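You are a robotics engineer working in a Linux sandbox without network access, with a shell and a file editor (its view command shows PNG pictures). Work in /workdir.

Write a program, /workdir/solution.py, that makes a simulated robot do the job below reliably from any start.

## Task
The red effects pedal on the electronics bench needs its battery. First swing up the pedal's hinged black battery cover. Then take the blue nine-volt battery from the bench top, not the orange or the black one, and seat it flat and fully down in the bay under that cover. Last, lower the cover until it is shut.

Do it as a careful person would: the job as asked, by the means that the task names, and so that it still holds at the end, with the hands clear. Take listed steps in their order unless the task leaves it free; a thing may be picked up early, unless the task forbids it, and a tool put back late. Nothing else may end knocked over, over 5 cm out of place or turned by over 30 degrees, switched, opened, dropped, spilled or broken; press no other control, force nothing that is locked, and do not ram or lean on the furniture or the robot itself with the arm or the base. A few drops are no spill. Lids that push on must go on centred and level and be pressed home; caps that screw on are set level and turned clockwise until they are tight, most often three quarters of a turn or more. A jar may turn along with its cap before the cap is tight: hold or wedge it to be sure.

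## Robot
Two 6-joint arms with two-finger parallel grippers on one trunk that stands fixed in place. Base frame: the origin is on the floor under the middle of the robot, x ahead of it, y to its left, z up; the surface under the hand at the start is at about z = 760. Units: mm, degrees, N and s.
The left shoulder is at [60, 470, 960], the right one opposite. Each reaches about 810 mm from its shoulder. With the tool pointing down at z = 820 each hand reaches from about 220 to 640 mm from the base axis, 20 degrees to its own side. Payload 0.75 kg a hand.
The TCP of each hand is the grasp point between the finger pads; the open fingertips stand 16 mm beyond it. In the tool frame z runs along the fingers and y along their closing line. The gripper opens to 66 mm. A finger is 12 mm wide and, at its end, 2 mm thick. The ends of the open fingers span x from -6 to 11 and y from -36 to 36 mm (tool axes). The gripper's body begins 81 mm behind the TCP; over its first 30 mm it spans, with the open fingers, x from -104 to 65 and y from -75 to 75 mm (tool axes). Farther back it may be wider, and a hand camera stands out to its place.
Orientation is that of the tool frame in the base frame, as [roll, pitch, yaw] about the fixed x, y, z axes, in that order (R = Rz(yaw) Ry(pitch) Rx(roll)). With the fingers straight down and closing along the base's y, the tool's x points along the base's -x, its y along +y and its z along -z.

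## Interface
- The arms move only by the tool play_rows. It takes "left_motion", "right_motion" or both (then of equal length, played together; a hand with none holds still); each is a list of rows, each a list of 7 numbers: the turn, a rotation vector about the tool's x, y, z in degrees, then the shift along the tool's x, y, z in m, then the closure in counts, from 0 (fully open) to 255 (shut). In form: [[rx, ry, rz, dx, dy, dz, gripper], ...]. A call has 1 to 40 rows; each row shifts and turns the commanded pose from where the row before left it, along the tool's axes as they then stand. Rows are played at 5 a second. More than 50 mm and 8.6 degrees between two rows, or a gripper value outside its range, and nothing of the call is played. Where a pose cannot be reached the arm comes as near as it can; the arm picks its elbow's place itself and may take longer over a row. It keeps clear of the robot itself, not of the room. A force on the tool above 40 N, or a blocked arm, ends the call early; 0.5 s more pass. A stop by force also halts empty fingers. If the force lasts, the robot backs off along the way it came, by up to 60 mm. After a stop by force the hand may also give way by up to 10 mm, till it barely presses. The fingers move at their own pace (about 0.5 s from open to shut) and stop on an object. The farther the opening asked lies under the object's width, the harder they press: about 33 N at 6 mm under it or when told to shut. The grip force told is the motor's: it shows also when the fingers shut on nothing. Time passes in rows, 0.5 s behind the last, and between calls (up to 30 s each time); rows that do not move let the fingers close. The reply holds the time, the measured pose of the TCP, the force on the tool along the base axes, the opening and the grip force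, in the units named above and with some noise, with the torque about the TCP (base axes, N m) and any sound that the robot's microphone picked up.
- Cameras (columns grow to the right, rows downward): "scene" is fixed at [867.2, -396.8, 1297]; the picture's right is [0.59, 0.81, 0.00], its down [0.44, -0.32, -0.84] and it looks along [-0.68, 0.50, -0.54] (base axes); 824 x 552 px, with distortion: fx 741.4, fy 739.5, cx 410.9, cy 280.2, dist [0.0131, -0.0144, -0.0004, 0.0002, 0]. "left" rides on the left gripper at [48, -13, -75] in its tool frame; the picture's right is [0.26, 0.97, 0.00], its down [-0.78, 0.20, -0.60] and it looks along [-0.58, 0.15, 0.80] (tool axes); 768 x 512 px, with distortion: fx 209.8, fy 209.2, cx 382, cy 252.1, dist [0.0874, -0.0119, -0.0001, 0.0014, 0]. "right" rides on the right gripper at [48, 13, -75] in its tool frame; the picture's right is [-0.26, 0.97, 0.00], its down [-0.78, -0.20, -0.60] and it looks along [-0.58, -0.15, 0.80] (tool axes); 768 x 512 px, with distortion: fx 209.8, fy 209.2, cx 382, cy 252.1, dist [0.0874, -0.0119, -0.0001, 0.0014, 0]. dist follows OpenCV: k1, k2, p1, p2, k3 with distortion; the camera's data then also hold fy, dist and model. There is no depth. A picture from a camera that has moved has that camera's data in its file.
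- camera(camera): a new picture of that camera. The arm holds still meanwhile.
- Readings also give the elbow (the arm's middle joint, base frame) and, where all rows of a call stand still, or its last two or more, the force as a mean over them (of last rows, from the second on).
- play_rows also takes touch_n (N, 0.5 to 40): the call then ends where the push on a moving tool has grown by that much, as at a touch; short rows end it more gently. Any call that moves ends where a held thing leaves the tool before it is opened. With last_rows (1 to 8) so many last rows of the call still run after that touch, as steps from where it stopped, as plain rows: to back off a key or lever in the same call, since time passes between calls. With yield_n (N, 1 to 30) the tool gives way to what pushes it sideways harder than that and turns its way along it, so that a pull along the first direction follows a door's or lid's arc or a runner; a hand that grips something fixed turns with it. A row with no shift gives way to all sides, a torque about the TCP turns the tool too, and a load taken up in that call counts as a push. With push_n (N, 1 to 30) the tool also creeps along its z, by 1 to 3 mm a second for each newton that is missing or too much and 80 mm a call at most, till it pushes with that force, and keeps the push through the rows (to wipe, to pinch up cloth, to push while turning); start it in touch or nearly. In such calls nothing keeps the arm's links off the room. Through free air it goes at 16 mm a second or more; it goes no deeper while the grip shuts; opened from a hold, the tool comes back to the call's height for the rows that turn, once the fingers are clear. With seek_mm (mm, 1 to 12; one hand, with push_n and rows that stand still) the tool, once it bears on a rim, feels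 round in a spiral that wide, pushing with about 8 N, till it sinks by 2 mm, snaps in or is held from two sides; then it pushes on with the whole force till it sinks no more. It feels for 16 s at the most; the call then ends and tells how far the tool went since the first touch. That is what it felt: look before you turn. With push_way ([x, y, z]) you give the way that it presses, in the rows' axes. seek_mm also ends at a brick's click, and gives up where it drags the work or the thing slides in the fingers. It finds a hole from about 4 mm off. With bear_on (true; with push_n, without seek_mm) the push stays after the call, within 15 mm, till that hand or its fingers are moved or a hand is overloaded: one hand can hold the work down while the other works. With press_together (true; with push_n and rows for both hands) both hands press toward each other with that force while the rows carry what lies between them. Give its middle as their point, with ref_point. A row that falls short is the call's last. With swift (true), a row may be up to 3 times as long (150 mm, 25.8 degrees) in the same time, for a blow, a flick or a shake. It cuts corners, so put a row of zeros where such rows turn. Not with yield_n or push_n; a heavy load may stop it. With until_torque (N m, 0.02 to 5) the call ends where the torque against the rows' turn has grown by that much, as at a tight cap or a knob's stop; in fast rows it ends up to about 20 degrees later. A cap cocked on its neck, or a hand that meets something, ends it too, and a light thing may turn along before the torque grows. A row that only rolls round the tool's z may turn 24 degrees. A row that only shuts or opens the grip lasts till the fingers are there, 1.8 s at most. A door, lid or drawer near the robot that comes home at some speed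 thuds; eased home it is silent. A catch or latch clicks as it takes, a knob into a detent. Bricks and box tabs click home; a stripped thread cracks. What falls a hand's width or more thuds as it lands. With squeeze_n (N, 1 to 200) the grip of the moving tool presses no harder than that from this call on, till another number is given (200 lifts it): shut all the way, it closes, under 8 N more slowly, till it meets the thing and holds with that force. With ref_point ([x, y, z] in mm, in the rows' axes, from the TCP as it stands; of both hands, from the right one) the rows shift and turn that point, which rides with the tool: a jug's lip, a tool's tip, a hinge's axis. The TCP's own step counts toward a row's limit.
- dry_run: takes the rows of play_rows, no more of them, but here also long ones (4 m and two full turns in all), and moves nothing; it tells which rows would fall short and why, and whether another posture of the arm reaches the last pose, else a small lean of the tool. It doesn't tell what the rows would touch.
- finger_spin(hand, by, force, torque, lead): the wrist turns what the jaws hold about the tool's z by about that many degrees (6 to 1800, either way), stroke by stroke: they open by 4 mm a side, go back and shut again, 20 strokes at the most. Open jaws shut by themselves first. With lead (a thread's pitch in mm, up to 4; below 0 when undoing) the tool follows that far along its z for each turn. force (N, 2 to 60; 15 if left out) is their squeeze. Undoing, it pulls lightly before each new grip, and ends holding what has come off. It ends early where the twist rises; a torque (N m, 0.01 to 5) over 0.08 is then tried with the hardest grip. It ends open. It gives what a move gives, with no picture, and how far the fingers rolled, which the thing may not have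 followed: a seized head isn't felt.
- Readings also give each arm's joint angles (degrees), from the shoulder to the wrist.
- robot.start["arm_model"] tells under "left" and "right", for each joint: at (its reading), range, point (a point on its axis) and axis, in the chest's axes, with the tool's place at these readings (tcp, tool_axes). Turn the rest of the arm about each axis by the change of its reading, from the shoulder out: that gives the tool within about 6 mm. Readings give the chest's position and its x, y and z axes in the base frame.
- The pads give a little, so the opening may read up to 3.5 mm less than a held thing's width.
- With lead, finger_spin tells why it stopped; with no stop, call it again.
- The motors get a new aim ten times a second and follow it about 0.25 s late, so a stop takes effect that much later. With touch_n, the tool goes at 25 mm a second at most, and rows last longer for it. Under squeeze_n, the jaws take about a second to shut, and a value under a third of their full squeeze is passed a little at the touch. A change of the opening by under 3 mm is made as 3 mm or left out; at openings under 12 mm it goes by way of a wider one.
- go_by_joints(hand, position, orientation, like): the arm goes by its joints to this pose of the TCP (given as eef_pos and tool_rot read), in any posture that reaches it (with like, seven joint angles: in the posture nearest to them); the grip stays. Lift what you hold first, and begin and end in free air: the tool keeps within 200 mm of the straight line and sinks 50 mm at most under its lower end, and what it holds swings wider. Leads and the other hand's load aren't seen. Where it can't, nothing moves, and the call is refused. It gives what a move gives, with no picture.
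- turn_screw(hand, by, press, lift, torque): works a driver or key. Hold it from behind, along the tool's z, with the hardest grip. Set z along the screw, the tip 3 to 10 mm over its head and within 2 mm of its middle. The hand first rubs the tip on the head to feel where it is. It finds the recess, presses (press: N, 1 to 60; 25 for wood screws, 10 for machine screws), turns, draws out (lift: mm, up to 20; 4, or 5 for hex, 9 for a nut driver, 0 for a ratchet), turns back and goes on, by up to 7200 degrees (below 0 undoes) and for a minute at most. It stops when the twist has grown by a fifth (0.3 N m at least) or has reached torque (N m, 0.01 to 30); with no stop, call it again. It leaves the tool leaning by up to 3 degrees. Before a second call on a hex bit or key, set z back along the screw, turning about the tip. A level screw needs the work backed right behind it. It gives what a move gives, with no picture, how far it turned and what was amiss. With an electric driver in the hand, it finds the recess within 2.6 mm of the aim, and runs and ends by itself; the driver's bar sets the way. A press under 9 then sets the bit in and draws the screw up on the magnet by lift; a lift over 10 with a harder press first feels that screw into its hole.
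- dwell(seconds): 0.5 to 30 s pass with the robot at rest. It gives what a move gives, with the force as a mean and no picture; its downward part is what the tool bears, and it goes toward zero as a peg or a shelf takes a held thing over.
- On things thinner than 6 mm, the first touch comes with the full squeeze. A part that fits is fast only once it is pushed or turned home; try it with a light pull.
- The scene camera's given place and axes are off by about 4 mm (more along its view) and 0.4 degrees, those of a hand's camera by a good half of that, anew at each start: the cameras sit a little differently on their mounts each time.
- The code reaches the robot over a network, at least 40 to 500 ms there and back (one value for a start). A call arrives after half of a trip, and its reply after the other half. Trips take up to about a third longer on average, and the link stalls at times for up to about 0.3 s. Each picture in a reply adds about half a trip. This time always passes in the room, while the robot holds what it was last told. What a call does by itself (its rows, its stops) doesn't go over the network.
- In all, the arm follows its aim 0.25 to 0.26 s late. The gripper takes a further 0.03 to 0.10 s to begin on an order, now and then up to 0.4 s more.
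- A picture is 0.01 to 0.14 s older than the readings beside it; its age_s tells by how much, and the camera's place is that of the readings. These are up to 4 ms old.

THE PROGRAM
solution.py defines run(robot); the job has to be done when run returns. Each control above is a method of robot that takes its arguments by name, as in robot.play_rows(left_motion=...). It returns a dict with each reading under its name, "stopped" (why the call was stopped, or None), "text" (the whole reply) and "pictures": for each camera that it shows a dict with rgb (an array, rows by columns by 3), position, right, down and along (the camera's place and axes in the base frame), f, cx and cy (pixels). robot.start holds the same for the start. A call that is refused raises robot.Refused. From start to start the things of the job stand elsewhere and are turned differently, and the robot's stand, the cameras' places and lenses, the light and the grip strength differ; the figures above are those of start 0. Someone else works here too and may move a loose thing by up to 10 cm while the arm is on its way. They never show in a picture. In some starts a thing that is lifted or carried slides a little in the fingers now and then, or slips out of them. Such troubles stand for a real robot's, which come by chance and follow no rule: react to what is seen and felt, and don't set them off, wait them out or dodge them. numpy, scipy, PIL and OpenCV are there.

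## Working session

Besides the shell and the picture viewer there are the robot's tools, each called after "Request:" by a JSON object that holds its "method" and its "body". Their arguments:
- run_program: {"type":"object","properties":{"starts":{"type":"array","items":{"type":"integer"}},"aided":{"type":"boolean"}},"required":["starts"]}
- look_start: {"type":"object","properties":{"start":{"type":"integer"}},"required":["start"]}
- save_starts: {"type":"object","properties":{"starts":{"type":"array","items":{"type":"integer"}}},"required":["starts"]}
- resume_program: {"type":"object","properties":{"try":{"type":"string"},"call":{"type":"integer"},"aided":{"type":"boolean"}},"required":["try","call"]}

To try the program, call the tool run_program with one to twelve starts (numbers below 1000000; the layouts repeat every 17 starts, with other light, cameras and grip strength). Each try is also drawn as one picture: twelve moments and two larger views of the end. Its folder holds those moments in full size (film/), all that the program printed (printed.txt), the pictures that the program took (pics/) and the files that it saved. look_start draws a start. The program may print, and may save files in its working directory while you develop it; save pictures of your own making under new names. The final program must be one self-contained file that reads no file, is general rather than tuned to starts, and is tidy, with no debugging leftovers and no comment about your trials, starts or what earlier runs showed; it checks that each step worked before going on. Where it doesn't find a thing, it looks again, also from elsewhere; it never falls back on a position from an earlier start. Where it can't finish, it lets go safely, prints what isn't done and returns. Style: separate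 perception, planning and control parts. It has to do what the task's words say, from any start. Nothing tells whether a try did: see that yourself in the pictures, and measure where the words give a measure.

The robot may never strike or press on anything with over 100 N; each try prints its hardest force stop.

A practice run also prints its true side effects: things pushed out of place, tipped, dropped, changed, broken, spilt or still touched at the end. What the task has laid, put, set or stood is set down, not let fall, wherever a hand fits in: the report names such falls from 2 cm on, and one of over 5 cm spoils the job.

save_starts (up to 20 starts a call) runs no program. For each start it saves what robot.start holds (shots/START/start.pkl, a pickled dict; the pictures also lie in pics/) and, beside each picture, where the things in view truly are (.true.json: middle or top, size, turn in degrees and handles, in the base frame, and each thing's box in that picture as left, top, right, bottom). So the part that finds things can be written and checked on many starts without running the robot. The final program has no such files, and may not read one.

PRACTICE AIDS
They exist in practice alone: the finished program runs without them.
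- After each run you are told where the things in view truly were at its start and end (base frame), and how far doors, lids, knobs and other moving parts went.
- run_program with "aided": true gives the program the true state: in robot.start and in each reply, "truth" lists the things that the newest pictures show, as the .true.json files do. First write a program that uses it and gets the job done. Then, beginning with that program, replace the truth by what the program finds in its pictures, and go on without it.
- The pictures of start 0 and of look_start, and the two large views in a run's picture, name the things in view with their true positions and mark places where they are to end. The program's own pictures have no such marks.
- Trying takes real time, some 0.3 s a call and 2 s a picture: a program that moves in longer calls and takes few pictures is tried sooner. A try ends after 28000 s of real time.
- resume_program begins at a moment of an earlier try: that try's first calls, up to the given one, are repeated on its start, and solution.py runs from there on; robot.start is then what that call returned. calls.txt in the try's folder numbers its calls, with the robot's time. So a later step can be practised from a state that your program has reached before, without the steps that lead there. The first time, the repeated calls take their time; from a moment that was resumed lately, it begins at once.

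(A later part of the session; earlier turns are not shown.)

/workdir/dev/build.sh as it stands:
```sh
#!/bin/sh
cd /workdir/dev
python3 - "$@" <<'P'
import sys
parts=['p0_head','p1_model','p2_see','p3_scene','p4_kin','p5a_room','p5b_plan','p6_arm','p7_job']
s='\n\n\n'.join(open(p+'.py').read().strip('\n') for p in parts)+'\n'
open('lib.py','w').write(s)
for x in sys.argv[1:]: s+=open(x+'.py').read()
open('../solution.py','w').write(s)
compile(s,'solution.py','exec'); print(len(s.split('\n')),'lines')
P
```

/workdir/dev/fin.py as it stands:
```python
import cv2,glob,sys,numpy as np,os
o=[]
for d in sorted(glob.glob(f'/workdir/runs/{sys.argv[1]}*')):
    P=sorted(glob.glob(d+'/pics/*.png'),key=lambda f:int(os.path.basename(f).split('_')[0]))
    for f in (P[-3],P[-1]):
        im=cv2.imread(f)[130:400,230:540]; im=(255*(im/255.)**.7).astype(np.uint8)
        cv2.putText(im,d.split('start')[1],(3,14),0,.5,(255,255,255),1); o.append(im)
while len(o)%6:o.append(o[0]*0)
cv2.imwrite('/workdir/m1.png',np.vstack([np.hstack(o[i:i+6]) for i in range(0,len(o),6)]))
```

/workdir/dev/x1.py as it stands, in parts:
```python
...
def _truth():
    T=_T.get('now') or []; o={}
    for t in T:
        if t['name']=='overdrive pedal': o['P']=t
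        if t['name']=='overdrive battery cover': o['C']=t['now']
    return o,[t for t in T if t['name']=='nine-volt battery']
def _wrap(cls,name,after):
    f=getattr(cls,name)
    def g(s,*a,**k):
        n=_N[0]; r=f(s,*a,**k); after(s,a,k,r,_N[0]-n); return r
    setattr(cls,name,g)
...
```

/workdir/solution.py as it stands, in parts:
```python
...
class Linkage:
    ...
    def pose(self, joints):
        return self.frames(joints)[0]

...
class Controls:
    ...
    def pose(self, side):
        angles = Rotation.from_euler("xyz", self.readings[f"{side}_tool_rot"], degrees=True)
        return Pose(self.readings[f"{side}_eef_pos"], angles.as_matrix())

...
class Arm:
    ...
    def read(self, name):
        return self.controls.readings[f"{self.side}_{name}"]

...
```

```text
truly, at the start (base frame, mm): overdrive battery cover middle [521.0, -100.0, 802.0], turned to -0.0 degrees (shut 0.0, open 100.0); nine-volt battery middle [402.0, -14.0, 768.0], turned 157.0 degrees; overdrive battery bay top [527.0, -100.0, 778.0], turned -90.0 degrees; pick punch lever middle [555.0, -370.0, 903.0], turned to -0.0 degrees (shut 0.0, open 50.0); battery tester load button middle [514.0, 110.0, 792.0], slid to -0.0 (shut 0.0, open 3.0); metronome pendulum middle [544.0, -552.0, 884.0], turned to 0.0 degrees (shut -30.0, open 30.0); metronome tempo weight middle [541.0, -551.0, 873.0], slid to -0.0 (shut 0.0, open 80.0); celluloid strip middle [570.0, -235.0, 762.0], turned -84.0 degrees; celluloid strip middle [570.0, -235.0, 761.0], turned -90.0 degrees; battery tester middle [550.0, 110.0, 779.0], turned -90.0 degrees; metronome catch middle [529.0, -511.0, 780.0], turned to -0.0 degrees (shut 0.0, open 48.0); second red patch lead plug middle [510.0, 243.0, 766.0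], turned -179.0 degrees; overdrive footswitch middle [584.0, -100.0, 810.0], slid to -0.0 (shut 0.0, open 3.0); overdrive level knob middle [616.0, -122.0, 813.0], turned to 135.0 degrees (shut 0.0, open 270.0); metronome middle [584.0, -559.0, 865.0], turned -100.0 degrees; nine-volt battery middle [585.0, 10.0, 768.0], turned -82.0 degrees
truly, at the end (base frame, mm): overdrive battery cover middle [525.0, -99.0, 802.0], turned to -0.0 degrees (shut 0.0, open 100.0); nine-volt battery middle [530.0, -98.0, 786.0], turned -89.0 degrees; overdrive battery bay top [531.0, -99.0, 778.0], turned -90.0 degrees; pick punch lever middle [555.0, -370.0, 903.0], turned to -0.0 degrees (shut 0.0, open 50.0); second red patch lead plug middle [510.0, 243.0, 766.0], turned -179.0 degrees; battery tester load button middle [514.0, 110.0, 792.0], slid to -0.0 (shut 0.0, open 3.0); red patch lead middle [530.0, 410.0, 764.0]; celluloid strip middle [570.0, -235.0, 762.0], turned -84.0 degrees; celluloid strip middle [570.0, -235.0, 761.0], turned -90.0 degrees; second blue patch lead plug middle [580.0, 233.0, 766.0], turned -179.0 degrees; battery tester middle [550.0, 110.0, 779.0], turned -90.0 degrees; overdrive footswitch middle [588.0, -98.0, 810.0], slid to -0.0 (shut 0.0, open 3.0); overdrive level knob middle [620.0, -120.0, 813.0], turned to 135.0 degrees (shut 0.0, open 270.0); overdrive pedal middle [574.0, -98.0, 782.0], turned -90.0 degrees; blue patch lead middle [600.0, 400.0, 764.0]; overdrive drive knob middle [620.0, -76.0, 813.0], turned to 67.5 degrees (shut 0.0, open 270.0)
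truly, parts that move: overdrive battery cover turns from 0 (shut) to 100 (open) degrees: -0 at the start, -0 to 94.5 on the way, -0 at the end; pick punch lever turns from 0 (shut) to 50 (open) degrees: -0 at the start, -0 to -0 on the way, -0 at the end; battery tester load button slides from 0 (shut) to 3 (open) mm: -0 at the start, -0 to -0 on the way, -0 at the end; metronome pendulum turns from -30 (shut) to 30 (open) degrees: 0 at the start, 0 to 0 on the way, 0 at the end; metronome tempo weight slides from 0 (shut) to 80 (open) mm: -0 at the start, -0 to -0 on the way, -0 at the end; metronome catch turns from 0 (shut) to 48 (open) degrees: -0 at the start, -0 to -0 on the way, -0 at the end; overdrive footswitch slides from 0 (shut) to 3 (open) mm: -0 at the start, -0 to -0 on the way, -0 at the end; overdrive level knob turns from 0 (shut) to 270 (open) degrees: 135 at the start, 135 to 135 on the way, 135 at the end

start 31023: the program ran to its end; ended at 240 s after 99 calls; force stops 0; side effects: none; picture: runs/031_start31023/film.png
truly, at the start (base frame, mm): overdrive battery cover middle [521.0, -100.0, 802.0], turned to -0.0 degrees (shut 0.0, open 100.0); nine-volt battery middle [463.0, 15.0, 768.0], turned -40.0 degrees; overdrive battery bay top [527.0, -100.0, 778.0], turned -90.0 degrees; battery tester load button middle [514.0, 110.0, 792.0], slid to -0.0 (shut 0.0, open 3.0); battery tester middle [550.0, 110.0, 779.0], turned -90.0 degrees; pick punch lever middle [555.0, -370.0, 903.0], turned to -0.0 degrees (shut 0.0, open 50.0); overdrive footswitch middle [584.0, -100.0, 810.0], slid to -0.0 (shut 0.0, open 3.0); second red patch lead plug middle [510.0, 243.0, 766.0], turned -179.0 degrees; nine-volt battery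 middle [585.0, 10.0, 768.0], turned -82.0 degrees; overdrive level knob middle [616.0, -122.0, 813.0], turned to 135.0 degrees (shut 0.0, open 270.0); overdrive pedal middle [570.0, -100.0, 782.0], turned -90.0 degrees; overdrive drive knob middle [616.0, -78.0, 813.0], turned to 67.5 degrees (shut 0.0, open 270.0); celluloid strip middle [570.0, -235.0, 762.0], turned -84.0 degrees; celluloid strip middle [570.0, -235.0, 761.0], turned -90.0 degrees; second blue patch lead plug middle [580.0, 233.0, 766.0], turned -179.0 degrees
truly, at the end (base frame, mm): overdrive battery cover middle [521.0, -105.0, 802.0], turned to -0.0 degrees (shut 0.0, open 100.0); nine-volt battery middle [526.0, -105.0, 786.0], turned -86.0 degrees; overdrive battery bay top [527.0, -105.0, 778.0], turned -87.0 degrees; pick punch lever middle [555.0, -370.0, 903.0], turned to -0.0 degrees (shut 0.0, open 50.0); second red patch lead plug middle [510.0, 243.0, 766.0], turned -179.0 degrees; battery tester load button middle [514.0, 110.0, 792.0], slid to -0.0 (shut 0.0, open 3.0); red patch lead middle [530.0, 410.0, 764.0]; celluloid strip middle [570.0, -235.0, 762.0], turned -84.0 degrees; celluloid strip middle [570.0, -235.0, 761.0], turned -90.0 degrees; second blue patch lead plug middle [580.0, 233.0, 766.0], turned -179.0 degrees; battery tester middle [550.0, 110.0, 779.0], turned -90.0 degrees; overdrive footswitch middle [584.0, -102.0, 810.0], slid to -0.0 (shut 0.0, open 3.0); metronome pendulum middle [544.0, -552.0, 884.0], turned to 0.0 degrees (shut -30.0, open 30.0); overdrive pedal middle [570.0, -103.0, 782.0], turned -87.0 degrees; overdrive level knob middle [617.0, -123.0, 813.0], turned to 135.0 degrees (shut 0.0, open 270.0); blue patch lead middle [600.0, 400.0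, 764.0]
truly, parts that move: overdrive battery cover turns from 0 (shut) to 100 (open) degrees: -0 at the start, -0 to 94.9 on the way, -0 at the end; battery tester load button slides from 0 (shut) to 3 (open) mm: -0 at the start, -0 to -0 on the way, -0 at the end; pick punch lever turns from 0 (shut) to 50 (open) degrees: -0 at the start, -0 to -0 on the way, -0 at the end; overdrive footswitch slides from 0 (shut) to 3 (open) mm: -0 at the start, -0 to -0 on the way, -0 at the end; overdrive level knob turns from 0 (shut) to 270 (open) degrees: 135 at the start, 135 to 135 on the way, 135 at the end; overdrive drive knob turns from 0 (shut) to 270 (open) degrees: 67.5 at the start, 67.5 to 67.5 on the way, 67.5 at the end; metronome pendulum turns from -30 (shut) to 30 (open) degrees: 0 at the start, 0 to 0 on the way, 0 at the end; metronome catch turns from 0 (shut) to 48 (open) degrees: -0 at the start, -0 to -0 on the way, -0 at the end

start 31024: the program ran to its end; ended at 275 s after 106 calls; force stops 0; side effects: none; picture: runs/031_start31024/film.png
truly, at the start (base frame, mm): overdrive battery cover middle [521.0, -50.0, 802.0], turned to -0.0 degrees (shut 0.0, open 100.0); nine-volt battery middle [381.0, 110.0, 768.0], turned -124.0 degrees; overdrive battery bay top [527.0, -50.0, 778.0], turned -90.0 degrees; battery tester load button middle [514.0, 160.0, 792.0], slid to -0.0 (shut 0.0, open 3.0); pick punch lever middle [555.0, -320.0, 903.0], turned to -0.0 degrees (shut 0.0, open 50.0); battery tester middle [550.0, 160.0, 779.0], turned -90.0 degrees; second red patch lead plug middle [510.0, 293.0, 766.0], turned -179.0 degrees; nine-volt battery middle [585.0, 60.0, 768.0], turned -82.0 degrees; overdrive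 footswitch middle [584.0, -50.0, 810.0], slid to -0.0 (shut 0.0, open 3.0); celluloid strip middle [570.0, -185.0, 762.0], turned -84.0 degrees; celluloid strip middle [570.0, -185.0, 761.0], turned -90.0 degrees; overdrive drive knob middle [616.0, -28.0, 813.0], turned to 67.5 degrees (shut 0.0, open 270.0); second blue patch lead plug middle [580.0, 283.0, 766.0], turned -179.0 degrees; overdrive level knob middle [616.0, -72.0, 813.0], turned to 135.0 degrees (shut 0.0, open 270.0); overdrive pedal middle [570.0, -50.0, 782.0], turned -90.0 degrees; vacuum tube middle [706.0, 140.0, 821.0], turned -90.0 degrees
truly, at the end (base frame, mm): overdrive battery cover middle [522.0, -53.0, 802.0], turned to -0.0 degrees (shut 0.0, open 100.0); nine-volt battery middle [527.0, -53.0, 786.0], turned -87.0 degrees; overdrive battery bay top [528.0, -53.0, 778.0], turned -88.0 degrees; pick punch lever middle [555.0, -320.0, 903.0], turned to -0.0 degrees (shut 0.0, open 50.0); second red patch lead plug middle [510.0, 293.0, 766.0], turned -179.0 degrees; battery tester load button middle [514.0, 160.0, 792.0], slid to -0.0 (shut 0.0, open 3.0); metronome pendulum middle [544.0, -502.0, 884.0], turned to 0.0 degrees (shut -30.0, open 30.0); metronome tempo weight middle [541.0, -501.0, 873.0], slid to -0.0 (shut 0.0, open 80.0); battery tester middle [550.0, 160.0, 779.0], turned -90.0 degrees; celluloid strip middle [570.0, -185.0, 762.0], turned -84.0 degrees; metronome catch middle [529.0, -461.0, 780.0], turned to -0.0 degrees (shut 0.0, open 48.0); celluloid strip middle [570.0, -185.0, 761.0], turned -90.0 degrees; second blue patch lead plug middle [580.0, 283.0, 766.0], turned -179.0 degrees; overdrive footswitch middle [585.0, -52.0, 810.0], slid to -0.0 (shut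 0.0, open 3.0); metronome middle [583.0, -509.0, 865.0], turned -100.0 degrees; overdrive level knob middle [617.0, -73.0, 813.0], turned to 135.0 degrees (shut 0.0, open 270.0)
truly, parts that move: overdrive battery cover turns from 0 (shut) to 100 (open) degrees: -0 at the start, -0 to 94.4 on the way, -0 at the end; battery tester load button slides from 0 (shut) to 3 (open) mm: -0 at the start, -0 to -0 on the way, -0 at the end; pick punch lever turns from 0 (shut) to 50 (open) degrees: -0 at the start, -0 to -0 on the way, -0 at the end; overdrive footswitch slides from 0 (shut) to 3 (open) mm: -0 at the start, -0 to -0 on the way, -0 at the end; overdrive drive knob turns from 0 (shut) to 270 (open) degrees: 67.5 at the start, 67.5 to 67.5 on the way, 67.5 at the end; overdrive level knob turns from 0 (shut) to 270 (open) degrees: 135 at the start, 135 to 135 on the way, 135 at the end; metronome pendulum turns from -30 (shut) to 30 (open) degrees: 0 at the start, 0 to 0 on the way, 0 at the end; metronome tempo weight slides from 0 (shut) to 80 (open) mm: -0 at the start, -0 to -0 on the way, -0 at the end
```

```bash
cd /workdir/runs; ls | tail -14 | tr '\n' ' '; echo; cmp /workdir/solution.py 031_start31013/solution.py && echo same; grep . 031*/printed.txt; for d in 031_start3101[359] 031_start31020; do echo $d $(ls $d/pics/*.png | xargs -n1 basename | sed 's/.png//; s/_left/l/; s/_right/r/; s/_scene/SCENE/' | tail -n +4 | tr '\n' ' '); done; python3 /workdir/dev/fin.py 031
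```

```text
030_start2011 030_start2012 031_start31013 031_start31014 031_start31015 031_start31016 031_start31017 031_start31018 031_start31019 031_start31020 031_start31021 031_start31022 031_start31023 031_start31024 
same
031_start31015/printed.txt:Setback: the left arm cannot reach far enough.
031_start31016/printed.txt:Setback: the battery has moved.
031_start31013 005l 010l 014l 027l 031l 035l 039l 047l 052r 056r 066r 073r 077r 091r 096l 113l
031_start31015 005r 010l 016l 021l 034l 038l 042l 049l 055r 060r 066r 073r 077r 082r 092r 104r 110r 116r 120r 132r 135r 153r
031_start31019 006r 012r 017r 030r 034r 038r 042r 050r 055l 060l 067l 074l 086r 093r 100r 107r 120r 125r 142r
031_start31020 005r 010l 017r 023r 036r 040r 044r 048r 056r 061l 069l 083l 095r 100r 106r 113r 129r 132r 149r
```

View /workdir/m1.png

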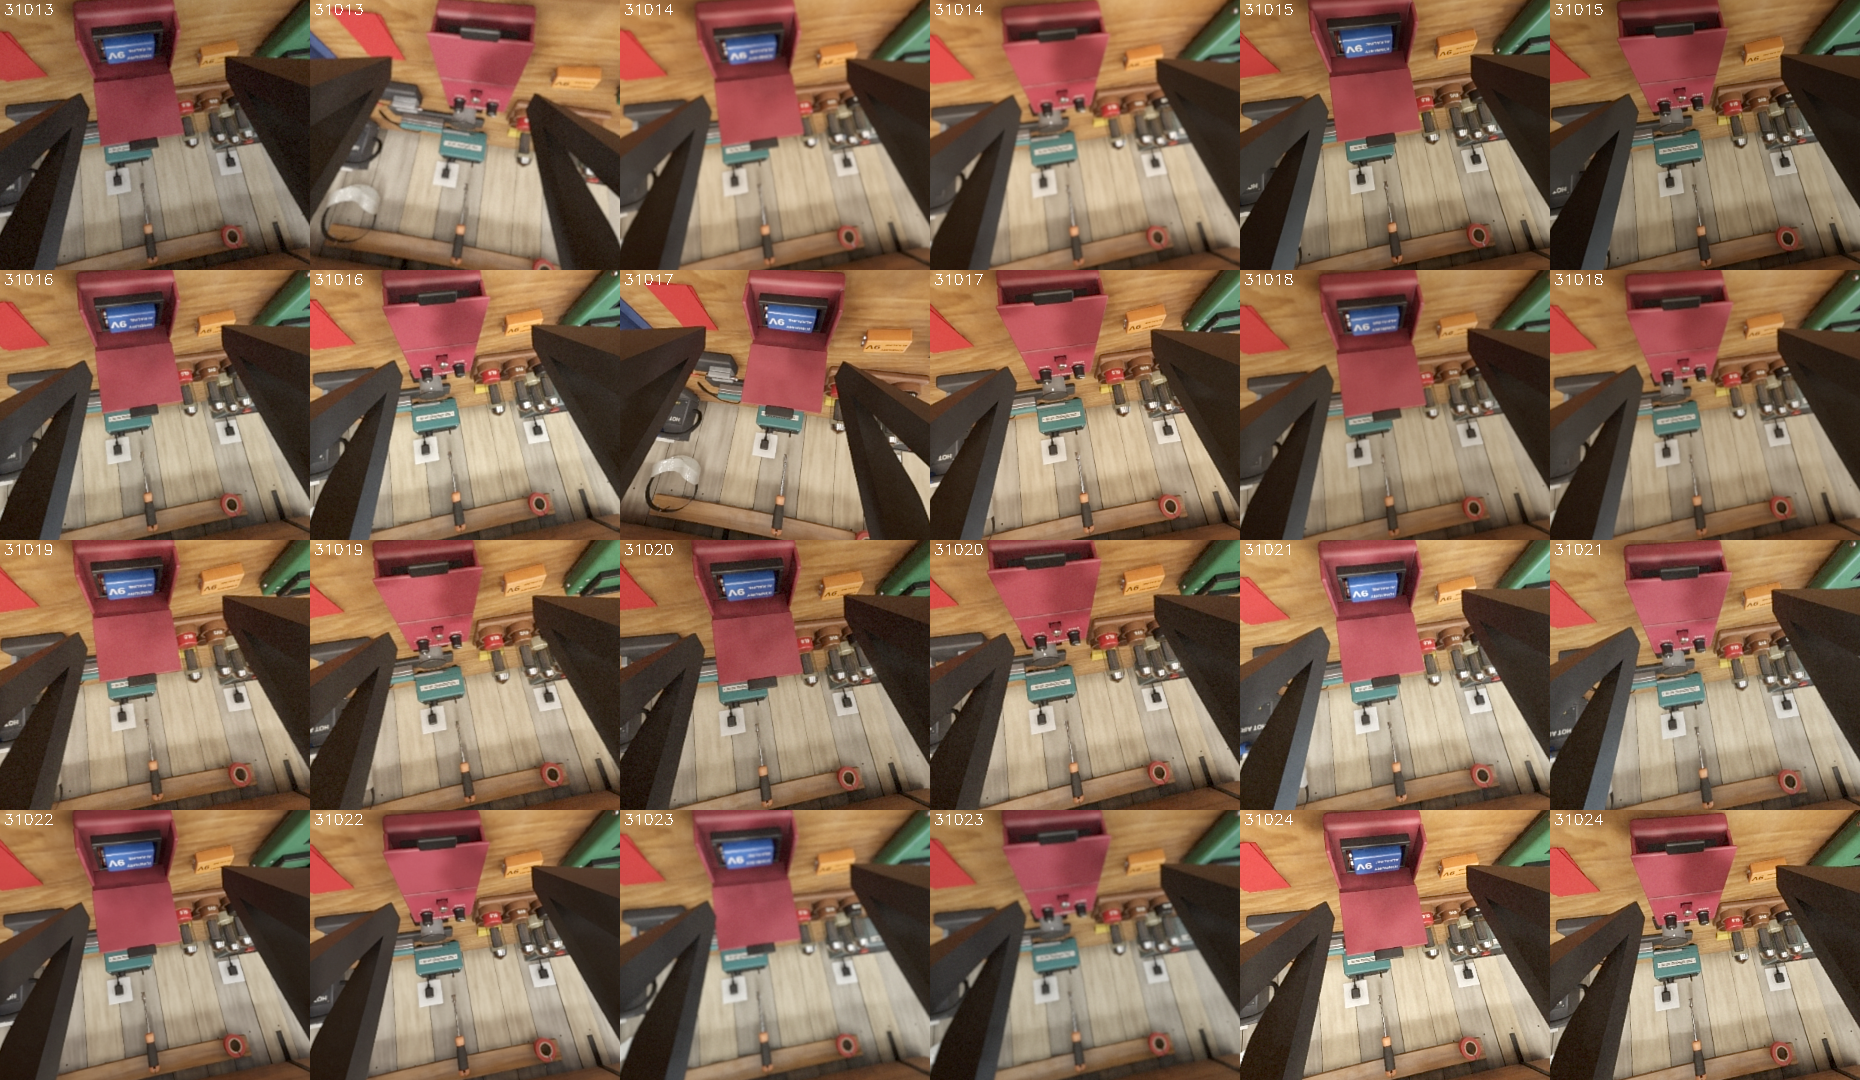

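```bash
cd /workdir/runs; ls 031_start31019/film | tr '\n' ' '; echo; python3 - <<'E'
import cv2,glob,numpy as np,os
o=[]
for s in (31015,31019,31020):
    d=f'/workdir/runs/031_start{s}'
    P=sorted((f for f in glob.glob(d+'/pics/*.png') if '/000_' not in f),key=lambda f:int(os.path.basename(f).split('_')[0]))
    a={31015:3,31019:2,31020:3}[s]
    for f in P[a:a+6]:
        im=cv2.resize(cv2.imread(f)[0:420,110:660],(314,240),interpolation=cv2.INTER_AREA); im=(255*(im/255.)**.7).astype(np.uint8)
        cv2.putText(im,f'{s} '+os.path.basename(f)[:-4],(3,14),0,.5,(255,255,255),1); o.append(im)
cv2.imwrite('/workdir/m1.png',np.vstack([np.hstack(o[i:i+6]) for i in range(0,len(o),6)]))
E
cd /workdir/dev; for d in /workdir/runs/02[589]*; do echo $(basename $d) $(grep -m1 '== pry' $d/trace.txt | grep -o "side='[a-z]*'") $(grep LOOK $d/trace.txt | grep '||' | sed -e 's/.*|| P \[\([0-9.-]*\), .*cover \([0-9.-]*\).*/\1@\2/' -e 's/\.0@/@/; s/\.[0-9]$//' | awk -F@ '$1!=p{printf "%s ",$0; p=$1}'); done | cut -c1-150
```

```text
00_0s.png 01_14s.png 02_49s.png 03_62s.png 04_93s.png 05_107s.png 06_176s.png 07_199s.png 08_234s.png 09_260s.png 10_316s.png 11_340s.png 
025_start101 side='left' 570@-0
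025_start102 side='left' 570@-0
025_start103 side='right' 570@-0 571@7
025_start104 side='left' 570@-0
025_start105 side='left' 570@-0
025_start106 side='right' 570@-0
025_start107 side='right' 570@-0 571@10
025_start108 side='left' 570@-0
025_start109 side='right' 570@-0
025_start110 side='left' 570@-0 572@4
025_start111 side='left' 620@-0
025_start112 side='left' 570@-0
028_start104 side='left' 570@-0 571@24
028_start113 side='right' 570@-0 571@8
028_start114 side='left' 570@-0
028_start115 side='left' 570@-0 571@25
028_start116 side='right' 570@-0
028_start117 side='left' 570@-0
028_start118 side='left' 570@-0
028_start119 side='left' 570@-0
028_start120 side='right' 570@-0 571@-0 568@-0
028_start121 side='left' 570@-0 571@31 570@97
028_start122 side='right' 570@-0 571@7
028_start123 side='right' 570@-0 571@28 570@76 571@-0
029_start104 side='left' 570@-0
029_start116 side='right' 570@-0 574@-0
029_start117 side='right' 570@-0
029_start121 side='left' 570@-0 571@8
029_start124 side='left' 570@-0 571@28 570@95
029_start125 side='right' 570@-0
029_start126 side='left' 570@-0 569@5 568@92 567@-0
029_start127 side='left' 570@-0 571@96
029_start128 side='right' 620@-0 621@95
029_start129 side='left' 570@-0
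029_start130 side='left' 570@-0
029_start131 side='left' 570@-0 571@8
```

View /workdir/m1.png

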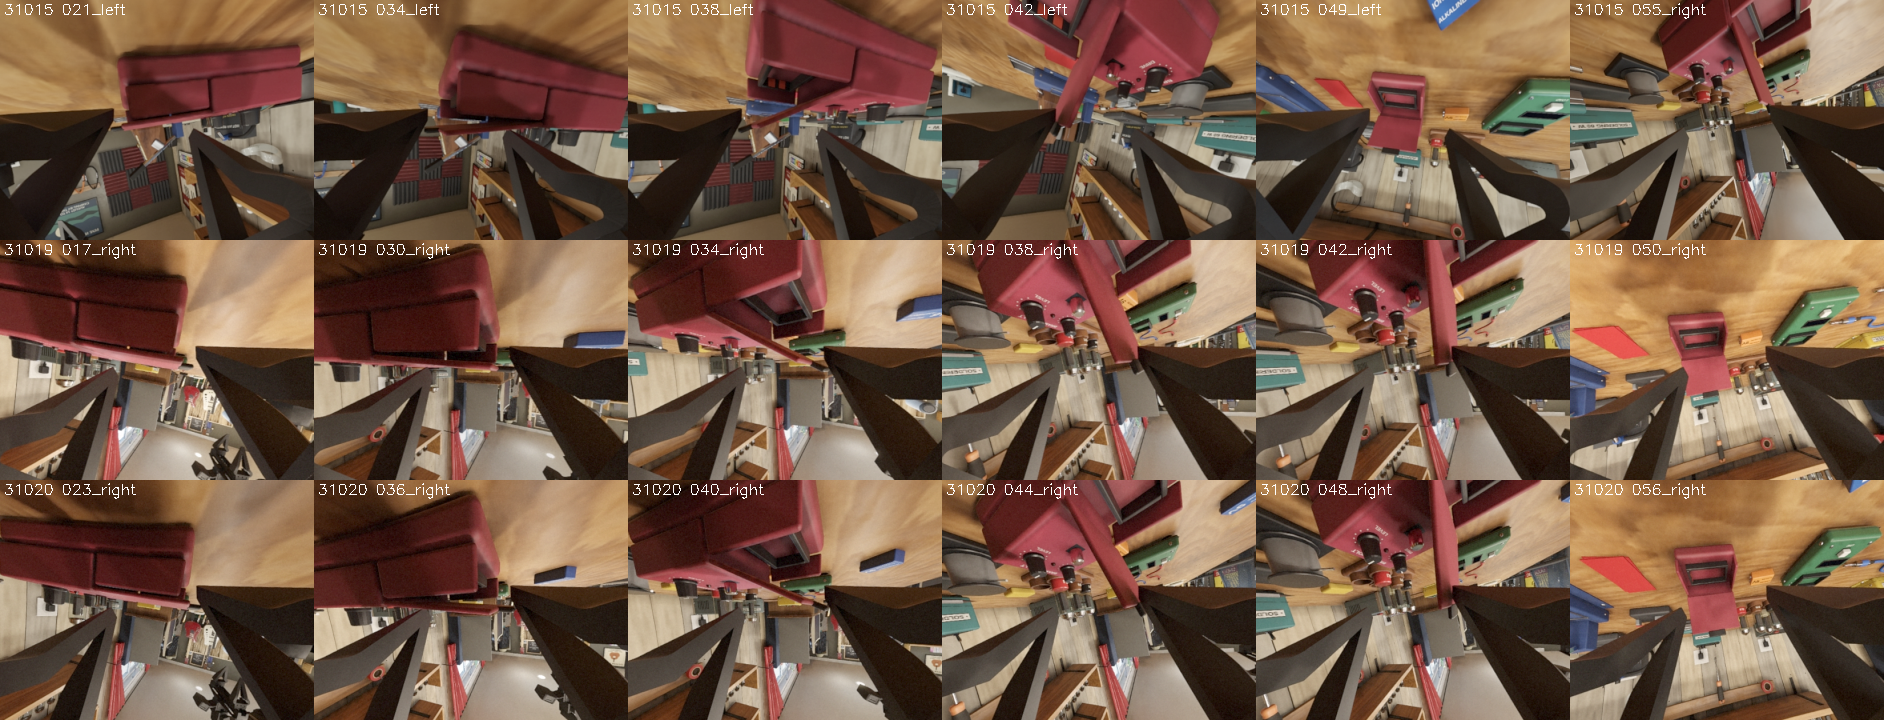

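```bash
cd /workdir/dev; cp ../solution.py old/solution_031.py; mkdir -p old/v8; cp p*.py old/v8/; cat > x4.py <<'E'

def _pp():
    o,_=_truth(); P=o.get('P'); return P and (P['centre'],P['yaw']+90,P['tilt'],o.get('C'))
_wrap(Arm,'play',lambda s,a,k,r,n:_p('   TRUE',_pp(),'tip',s.pose()((10,0,16))-(0,0,760),'F',s.read('contact_force')))
E
./build.sh x1 x4
```

```text
1810 lines
```

Request:
{"method": "run_program", "body": {"starts": [31019,31020], "aided": true}}

```text
start 31019: the program ran to its end; ended at 311 s after 111 calls; force stops 1, the hardest at 40 N; side effects: none; picture: runs/032_start31019/film.png
truly, at the start (base frame, mm): overdrive battery cover middle [521.0, -100.0, 802.0], turned to -0.0 degrees (shut 0.0, open 100.0); nine-volt battery middle [411.0, 34.0, 768.0], turned 163.0 degrees; overdrive battery bay top [527.0, -100.0, 778.0], turned -90.0 degrees; battery tester load button middle [514.0, 110.0, 792.0], slid to -0.0 (shut 0.0, open 3.0); battery tester middle [550.0, 110.0, 779.0], turned -90.0 degrees; pick punch lever middle [555.0, -370.0, 903.0], turned to -0.0 degrees (shut 0.0, open 50.0); second red patch lead plug middle [510.0, 243.0, 766.0], turned -179.0 degrees; nine-volt battery middle [585.0, 10.0, 768.0], turned -82.0 degrees; second blue patch lead plug middle [580.0, 233.0, 766.0], turned -179.0 degrees; overdrive footswitch middle [584.0, -100.0, 810.0], slid to -0.0 (shut 0.0, open 3.0); overdrive drive knob middle [616.0, -78.0, 813.0], turned to 67.5 degrees (shut 0.0, open 270.0); overdrive pedal middle [570.0, -100.0, 782.0], turned -90.0 degrees; vacuum tube middle [706.0, 90.0, 821.0], turned -90.0 degrees; celluloid strip middle [570.0, -235.0, 762.0], turned -84.0 degrees; overdrive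 level knob middle [616.0, -122.0, 813.0], turned to 135.0 degrees (shut 0.0, open 270.0); celluloid strip middle [570.0, -235.0, 761.0], turned -90.0 degrees
truly, at the end (base frame, mm): overdrive battery cover middle [521.0, -93.0, 802.0], turned to -0.0 degrees (shut 0.0, open 100.0); nine-volt battery middle [527.0, -94.0, 786.0], turned -93.0 degrees; overdrive battery bay top [527.0, -93.0, 778.0], turned -93.0 degrees; pick punch lever middle [555.0, -370.0, 903.0], turned to -0.0 degrees (shut 0.0, open 50.0); second red patch lead plug middle [510.0, 243.0, 766.0], turned -179.0 degrees; battery tester load button middle [514.0, 110.0, 792.0], slid to -0.0 (shut 0.0, open 3.0); celluloid strip middle [570.0, -235.0, 762.0], turned -84.0 degrees; celluloid strip middle [570.0, -235.0, 761.0], turned -90.0 degrees; red patch lead middle [530.0, 410.0, 764.0]; second blue patch lead plug middle [580.0, 233.0, 766.0], turned -179.0 degrees; battery tester middle [550.0, 110.0, 779.0], turned -90.0 degrees; overdrive footswitch middle [584.0, -96.0, 810.0], slid to -0.0 (shut 0.0, open 3.0); metronome pendulum middle [544.0, -552.0, 884.0], turned to 0.0 degrees (shut -30.0, open 30.0); overdrive level knob middle [614.0, -120.0, 813.0], turned to 135.0 degrees (shut 0.0, open 270.0); overdrive pedal middle [570.0, -96.0, 782.0], turned -93.0 degrees; blue patch lead middle [600.0, 400.0, 764.0]
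truly, parts that move: overdrive battery cover turns from 0 (shut) to 100 (open) degrees: -0 at the start, -0 to 94.8 on the way, -0 at the end; battery tester load button slides from 0 (shut) to 3 (open) mm: -0 at the start, -0 to -0 on the way, -0 at the end; pick punch lever turns from 0 (shut) to 50 (open) degrees: -0 at the start, -0 to -0 on the way, -0 at the end; overdrive footswitch slides from 0 (shut) to 3 (open) mm: -0 at the start, -0 to -0 on the way, -0 at the end; overdrive drive knob turns from 0 (shut) to 270 (open) degrees: 67.5 at the start, 67.5 to 67.5 on the way, 67.5 at the end; overdrive level knob turns from 0 (shut) to 270 (open) degrees: 135 at the start, 135 to 135 on the way, 135 at the end; metronome pendulum turns from -30 (shut) to 30 (open) degrees: 0 at the start, 0 to 0 on the way, 0 at the end; metronome tempo weight slides from 0 (shut) to 80 (open) mm: -0 at the start, -0 to -0 on the way, -0 at the end

start 31020: the program ran to its end; ended at 305 s after 131 calls; force stops 1, the hardest at 41 N; side effects: none; picture: runs/032_start31020/film.png
truly, at the start (base frame, mm): overdrive battery cover middle [521.0, -100.0, 802.0], turned to -0.0 degrees (shut 0.0, open 100.0); nine-volt battery middle [427.0, 39.0, 768.0], turned 42.0 degrees; overdrive battery bay top [527.0, -100.0, 778.0], turned -90.0 degrees; battery tester load button middle [514.0, 110.0, 792.0], slid to -0.0 (shut 0.0, open 3.0); battery tester middle [550.0, 110.0, 779.0], turned -90.0 degrees; second red patch lead plug middle [510.0, 243.0, 766.0], turned -179.0 degrees; nine-volt battery middle [585.0, 10.0, 768.0], turned -82.0 degrees; pick punch lever middle [555.0, -370.0, 903.0], turned to -0.0 degrees (shut 0.0, open 50.0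); overdrive footswitch middle [584.0, -100.0, 810.0], slid to -0.0 (shut 0.0, open 3.0); second blue patch lead plug middle [580.0, 233.0, 766.0], turned -179.0 degrees; overdrive drive knob middle [616.0, -78.0, 813.0], turned to 67.5 degrees (shut 0.0, open 270.0); overdrive pedal middle [570.0, -100.0, 782.0], turned -90.0 degrees; overdrive level knob middle [616.0, -122.0, 813.0], turned to 135.0 degrees (shut 0.0, open 270.0); celluloid strip middle [570.0, -235.0, 762.0], turned -84.0 degrees; celluloid strip middle [570.0, -235.0, 761.0], turned -90.0 degrees; vacuum tube middle [706.0, 90.0, 821.0], turned -90.0 degrees
truly, at the end (base frame, mm): overdrive battery cover middle [521.0, -94.0, 802.0], turned to -0.0 degrees (shut 0.0, open 100.0); nine-volt battery middle [526.0, -95.0, 786.0], turned -93.0 degrees; overdrive battery bay top [527.0, -94.0, 778.0], turned -93.0 degrees; pick punch lever middle [555.0, -370.0, 903.0], turned to -0.0 degrees (shut 0.0, open 50.0); second red patch lead plug middle [510.0, 243.0, 766.0], turned -179.0 degrees; battery tester load button middle [514.0, 110.0, 792.0], slid to -0.0 (shut 0.0, open 3.0); red patch lead middle [530.0, 410.0, 764.0]; celluloid strip middle [570.0, -235.0, 762.0], turned -84.0 degrees; celluloid strip middle [570.0, -235.0, 761.0], turned -90.0 degrees; second blue patch lead plug middle [580.0, 233.0, 766.0], turned -179.0 degrees; battery tester middle [550.0, 110.0, 779.0], turned -90.0 degrees; overdrive footswitch middle [584.0, -97.0, 810.0], slid to -0.0 (shut 0.0, open 3.0); metronome pendulum middle [544.0, -552.0, 884.0], turned to 0.0 degrees (shut -30.0, open 30.0); overdrive level knob middle [615.0, -121.0, 813.0], turned to 135.0 degrees (shut 0.0, open 270.0); overdrive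 pedal middle [570.0, -96.0, 782.0], turned -93.0 degrees; blue patch lead middle [600.0, 400.0, 764.0]
truly, parts that move: overdrive battery cover turns from 0 (shut) to 100 (open) degrees: -0 at the start, -0 to 94.2 on the way, -0 at the end; battery tester load button slides from 0 (shut) to 3 (open) mm: -0 at the start, -0 to -0 on the way, -0 at the end; pick punch lever turns from 0 (shut) to 50 (open) degrees: -0 at the start, -0 to -0 on the way, -0 at the end; overdrive footswitch slides from 0 (shut) to 3 (open) mm: -0 at the start, -0 to -0 on the way, -0 at the end; overdrive drive knob turns from 0 (shut) to 270 (open) degrees: 67.5 at the start, 67.5 to 67.5 on the way, 67.5 at the end; overdrive level knob turns from 0 (shut) to 270 (open) degrees: 135 at the start, 135 to 135 on the way, 135 at the end; metronome catch turns from 0 (shut) to 48 (open) degrees: -0 at the start, -0 to -0 on the way, -0 at the end; metronome pendulum turns from -30 (shut) to 30 (open) degrees: 0 at the start, 0 to 0 on the way, 0 at the end
Setback: the battery has moved.
```

```bash
cd /workdir/dev; cp old/solution_031.py ../solution.py; for d in /workdir/runs/032*; do echo "## $d"; awk '/== shut_cover/{f=1} f' $d/trace.txt | sed -e 's/  */ /g; s/\[ /[/g; s/lead.*q2/q2/; s/miss.*//' | grep -E "TRUE|push|!!|LOOK" | cut -c1-170; done
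```

```text
## /workdir/runs/032_start31019
[92] TRUE ([570.0, -96.0, 782.0], -4.0, 0, 94.7) tip [575.8 -171.9 147.4] F [-18.5, -5.6, 0.5]
[94] LOOK r ped 0.77/186 cov 0.83/55 bat 0.94/49 err [-0.1 0.1 0.2 -1.3 0.1 1. ] P [569.4 -96.5] -3.6 cover 94.8 B [-43.5 -0.2 26.3] -89 3 || P [570.0, -96.0] -4.0 0 cove
[96] TRUE ([570.0, -96.0, 782.0], -4.0, 0, 94.7) tip [587.9 -123.9 94.1] F [-20.8, -7.4, 2.2]
[97] TRUE ([570.0, -96.0, 782.0], -4.0, 0, 13.1) tip [499.3 -102.8 58.8] F [4.5, 1.9, 5.7]
[98] TRUE ([570.0, -96.0, 782.0], -4.0, 0, 3.0) tip [498.9 -101.1 48. ] F [4.6, 1.4, 5.7]
[99] TRUE ([570.0, -96.0, 782.0], -4.0, 0, 2.9) tip [499.7 -102.2 47.7] F [-5.3, -2.8, 1.1]
[99] push r [-0. -0. -6.] at [498.3 -106.3 66.1] F [-5.3, -2.8, 1.1] q2 38.3 open 0.0
[100] TRUE ([570.0, -96.0, 782.0], -4.0, 0, 2.8) tip [500.3 -102.8 47.6] F [2.4, 0.8, 3.5]
[100] push r [-0. -0. -11.] at [498.8 -106.8 66. ] F [2.4, 0.8, 3.5] q2 38.3 open 0.0
[101] TRUE ([570.0, -96.0, 782.0], -4.0, 0, 2.7) tip [501.6 -104.5 47.4] F [4.2, 1.7, 2.4]
[101] push r [-0. -0. -17.] at [500.1 -108.6 65.8] F [4.2, 1.7, 2.4] q2 38.3 open 0.0
[102] TRUE ([570.0, -96.0, 782.0], -3.0, 0, 2.4) tip [502.1 -105.8 46.9] F [-3.1, -0.9, 5.5]
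[102] push r [-0. -0. -24.] at [500.7 -109.8 65.3] F [-3.1, -0.9, 5.5] q2 38.3 open 0.0
[103] !! play_rows None ['heard: click']
[103] TRUE ([570.0, -96.0, 782.0], -3.0, 0, -0.0) tip [503. -107. 44.7] F [-0.9, 1.2, 5.8]
[103] push r [-0. -0. -32.] at [501.4 -110.9 63.1] F [-0.9, 1.2, 5.8] q2 38.5 open 0.0
[104] TRUE ([570.0, -96.0, 782.0], -3.0, 0, -0.0) tip [503.7 -107. 44.8] F [3.9, 1.5, -3.6]
[105] TRUE ([570.0, -96.0, 782.0], -3.0, 0, -0.0) tip [504.8 -107.1 85.8] F [-2.9, -0.2, -8.6]
[107] TRUE ([570.0, -96.0, 782.0], -3.0, 0, -0.0) tip [437.1 -91.4 105.5] F [8.0, 12.0, -5.3]
[110] LOOK r ped 0.98/154 cov 1.00/93 bat 0.00/0 err [0.3 -0.2 0.1 0.5 -0.1 -0. ] P [569.9 -96.4] -3.8 cover 0.1 B [-43.5 -0.2 26.3] -89 3 || P [570.0, -96.0] -3.0 0 cove
[111] TRUE ([570.0, -96.0, 782.0], -3.0, 0, -0.0) tip [288.7 -271.1 227.9] F [11.1, 9.8, 1.2]
## /workdir/runs/032_start31020
[114] TRUE ([570.0, -96.0, 782.0], -3.0, 0, 94.2) tip [576.8 -170.8 145.7] F [-18.1, -5.6, 0.3]
[116] LOOK r ped 0.75/184 cov 0.84/58 bat 0.96/51 err [0. 0.1 0.1 -0.7 0.5 0.7] P [570.1 -93.3] -2.9 cover 94.1 B [-45.1 0.4 25.4] -90 5 || P [570.0, -96.0] -3.0 0 cover 
[118] TRUE ([570.0, -96.0, 782.0], -3.0, 0, 94.2) tip [586.7 -121.8 94.6] F [-16.9, -8.4, 3.8]
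[119] TRUE ([570.0, -96.0, 782.0], -3.0, 0, 10.9) tip [498.7 -102.1 56.7] F [2.6, 0.1, 5.7]
[120] TRUE ([570.0, -96.0, 782.0], -3.0, 0, 2.9) tip [499.7 -99.8 48. ] F [-8.8, -5.0, 5.8]
[121] TRUE ([570.0, -96.0, 782.0], -3.0, 0, 2.5) tip [500.8 -100.8 47.3] F [-1.2, 0.3, 1.5]
[121] push r [-0. -0. -6.] at [499.5 -104.8 65.7] F [-1.2, 0.3, 1.5] q2 39.0 open 0.0
[122] TRUE ([570.0, -96.0, 782.0], -3.0, 0, 2.4) tip [500.7 -100.9 47.1] F [5.9, 5.1, 3.8]
[122] push r [-0. -0. -11.] at [499.4 -104.8 65.5] F [5.9, 5.1, 3.8] q2 38.9 open 0.0
[123] !! play_rows None ['heard: click']
[123] TRUE ([570.0, -96.0, 782.0], -3.0, 0, -0.0) tip [500.4 -101.7 44.9] F [-2.8, 1.6, 2.4]
[123] push r [-0. -0. -17.] at [499.1 -105.5 63.4] F [-2.8, 1.6, 2.4] q2 39.1 open 0.0
[124] TRUE ([570.0, -96.0, 782.0], -3.0, 0, -0.0) tip [500.5 -102.1 44.7] F [2.6, 2.6, -2.9]
[125] TRUE ([570.0, -96.0, 782.0], -3.0, 0, -0.0) tip [502.5 -103.4 85.2] F [-0.9, 0.1, -8.4]
[127] TRUE ([570.0, -96.0, 782.0], -3.0, 0, -0.0) tip [436.9 -89.3 105.2] F [8.2, 10.4, -5.3]
[130] LOOK r ped 0.99/156 cov 1.00/92 bat 0.00/0 err [0.3 -0.1 -0. -0.2 -0.2 0.7] P [570.6 -93.3] -2.6 cover 0.2 B [-45.1 0.4 25.4] -90 5 || P [570.0, -96.0] -3.0 0 cover
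[131] TRUE ([570.0, -96.0, 782.0], -3.0, 0, -0.0) tip [289.5 -271.4 230.4] F [9.1, 10.6, 0.9]
```

```bash
cd /workdir; cmp solution.py runs/031_start31013/solution.py && echo same; wc -l solution.py; python3 -c "import ast,sys; ast.parse(open('solution.py').read()); print('parses')"; grep -n -i -E "open\(|pickle|truth|trial|start [0-9]|debug|TODO|imwrite|\.save\(" solution.py; grep -n "print(" solution.py; sed -n 1,40p solution.py
```

```text
same
1738 solution.py
parses
1024:def is_open(scene):
1641:        if not is_open(self.scene):
533:    def footprint(self, view, height):
551:    found = [(patch, *patch.footprint(view, height)) for patch in colour_patches(view, colour)]
1718:                print(f"Setback: {trouble}.")
1735:        print(f"Not done: {', '.join(step[0] for step in steps)} ({trouble}).")
"""Put the blue nine-volt battery into the red effects pedal.

One hand comes from the side, holds the pedal down with one finger, lifts the
cover's tab out of its catch with the other and swings the cover up. The
battery is taken by its two ends, turned so that its terminals face the
contacts, and set into the bay. Then the cover is lowered and pressed home.
The arms' readings are some millimetres and degrees off, so every contact is
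aimed with a picture from the hand that makes it.

Perception fits the outlines of box models to the pictures. Planning chooses
an arm and its poses for each step. Control moves the arms, and repeats each
step until the pictures show it done.

Units are mm, degrees and N. The pedal's frame has its origin on the bench
under the pedal's middle, x from the cover towards the knobs, and z up.
"""

import copy
import itertools
from contextlib import suppress
from dataclasses import dataclass, replace
from functools import lru_cache

import cv2
import numpy as np
from scipy.spatial import cKDTree
from scipy.spatial.transform import Rotation


# ---------------------------------------------------------------------------
# Geometry
# ---------------------------------------------------------------------------

UP = np.array([0.0, 0.0, 1.0])


def unit(v):
    v = np.asarray(v, float)
    return v / np.linalg.norm(v, axis=-1, keepdims=True)
```

```bash
cd /workdir; sed -n 1690,1738p solution.py; echo ------; grep -n -i -E "earlier|practice|run [0-9]|tries|tried|experiment|tuned|showed|observed" solution.py; python3 -m pyflakes solution.py 2>&1 | head; for f in runs/031_*/printed.txt; do echo "$f: $(cat $f | tr '\n' ' ')"; done
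```

```text
        arm.relax()
        if self.scene.held and not self.holds_battery():
            self.scene = replace(self.scene, battery=None, held=False)
        if not self.scene.held:
            arm.withdraw(45)
            return
        with suppress(Trouble):
            self.stage(on_bench(before_pedal(self.scene, self.in_hand())))
        if self.scene.held:
            with suppress(Trouble):
                self.lower(on_bench(self.in_hand()))
            self.let_go(0, 14)

    def persist(self, step, is_done, tries):
        """Repeat a step until what is seen shows it done."""
        mishap = None
        for left in range(tries, -1, -1):
            try:
                if mishap:
                    self.free_hand()
                    if not isinstance(mishap, Moved):
                        self.inspect()
                if is_done(self.scene):
                    return
                if left:
                    mishap = None
                    step()
            except Trouble as trouble:
                print(f"Setback: {trouble}.")
                mishap = trouble
        raise mishap or Trouble("it did not work")


def run(robot):
    """Do the steps in their order, tell what is left undone, and move the hands clear."""
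    job = Job(robot)
    steps = [("open the cover", job.open_cover, is_open, 4),
             ("seat the battery", job.move_battery, is_seated, 12),
             ("shut the cover", job.shut_cover, is_shut, 3)]
    try:
        job.survey()
        while steps:
            job.persist(*steps[0][1:])
            steps.pop(0)
    except Trouble as trouble:
        print(f"Not done: {', '.join(step[0] for step in steps)} ({trouble}).")
    for arm in job.arms.values():
        with suppress(Trouble):
            job.rest(arm)
------
1342:    def settle(self, tolerance=1.0, tries=10):
1344:        for _ in range(tries):
1388:    """The steps of the job, each checked and tried again if it did not work."""
1703:    def persist(self, step, is_done, tries):
1706:        for left in range(tries, -1, -1):
python3.13: No module named pyflakes
runs/031_start31013/printed.txt: 
runs/031_start31014/printed.txt: 
runs/031_start31015/printed.txt: Setback: the left arm cannot reach far enough. 
runs/031_start31016/printed.txt: Setback: the battery has moved. 
runs/031_start31017/printed.txt: 
runs/031_start31018/printed.txt: 
runs/031_start31019/printed.txt: 
runs/031_start31020/printed.txt: 
runs/031_start31021/printed.txt: 
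runs/031_start31022/printed.txt: 
runs/031_start31023/printed.txt: 
runs/031_start31024/printed.txt: 
```

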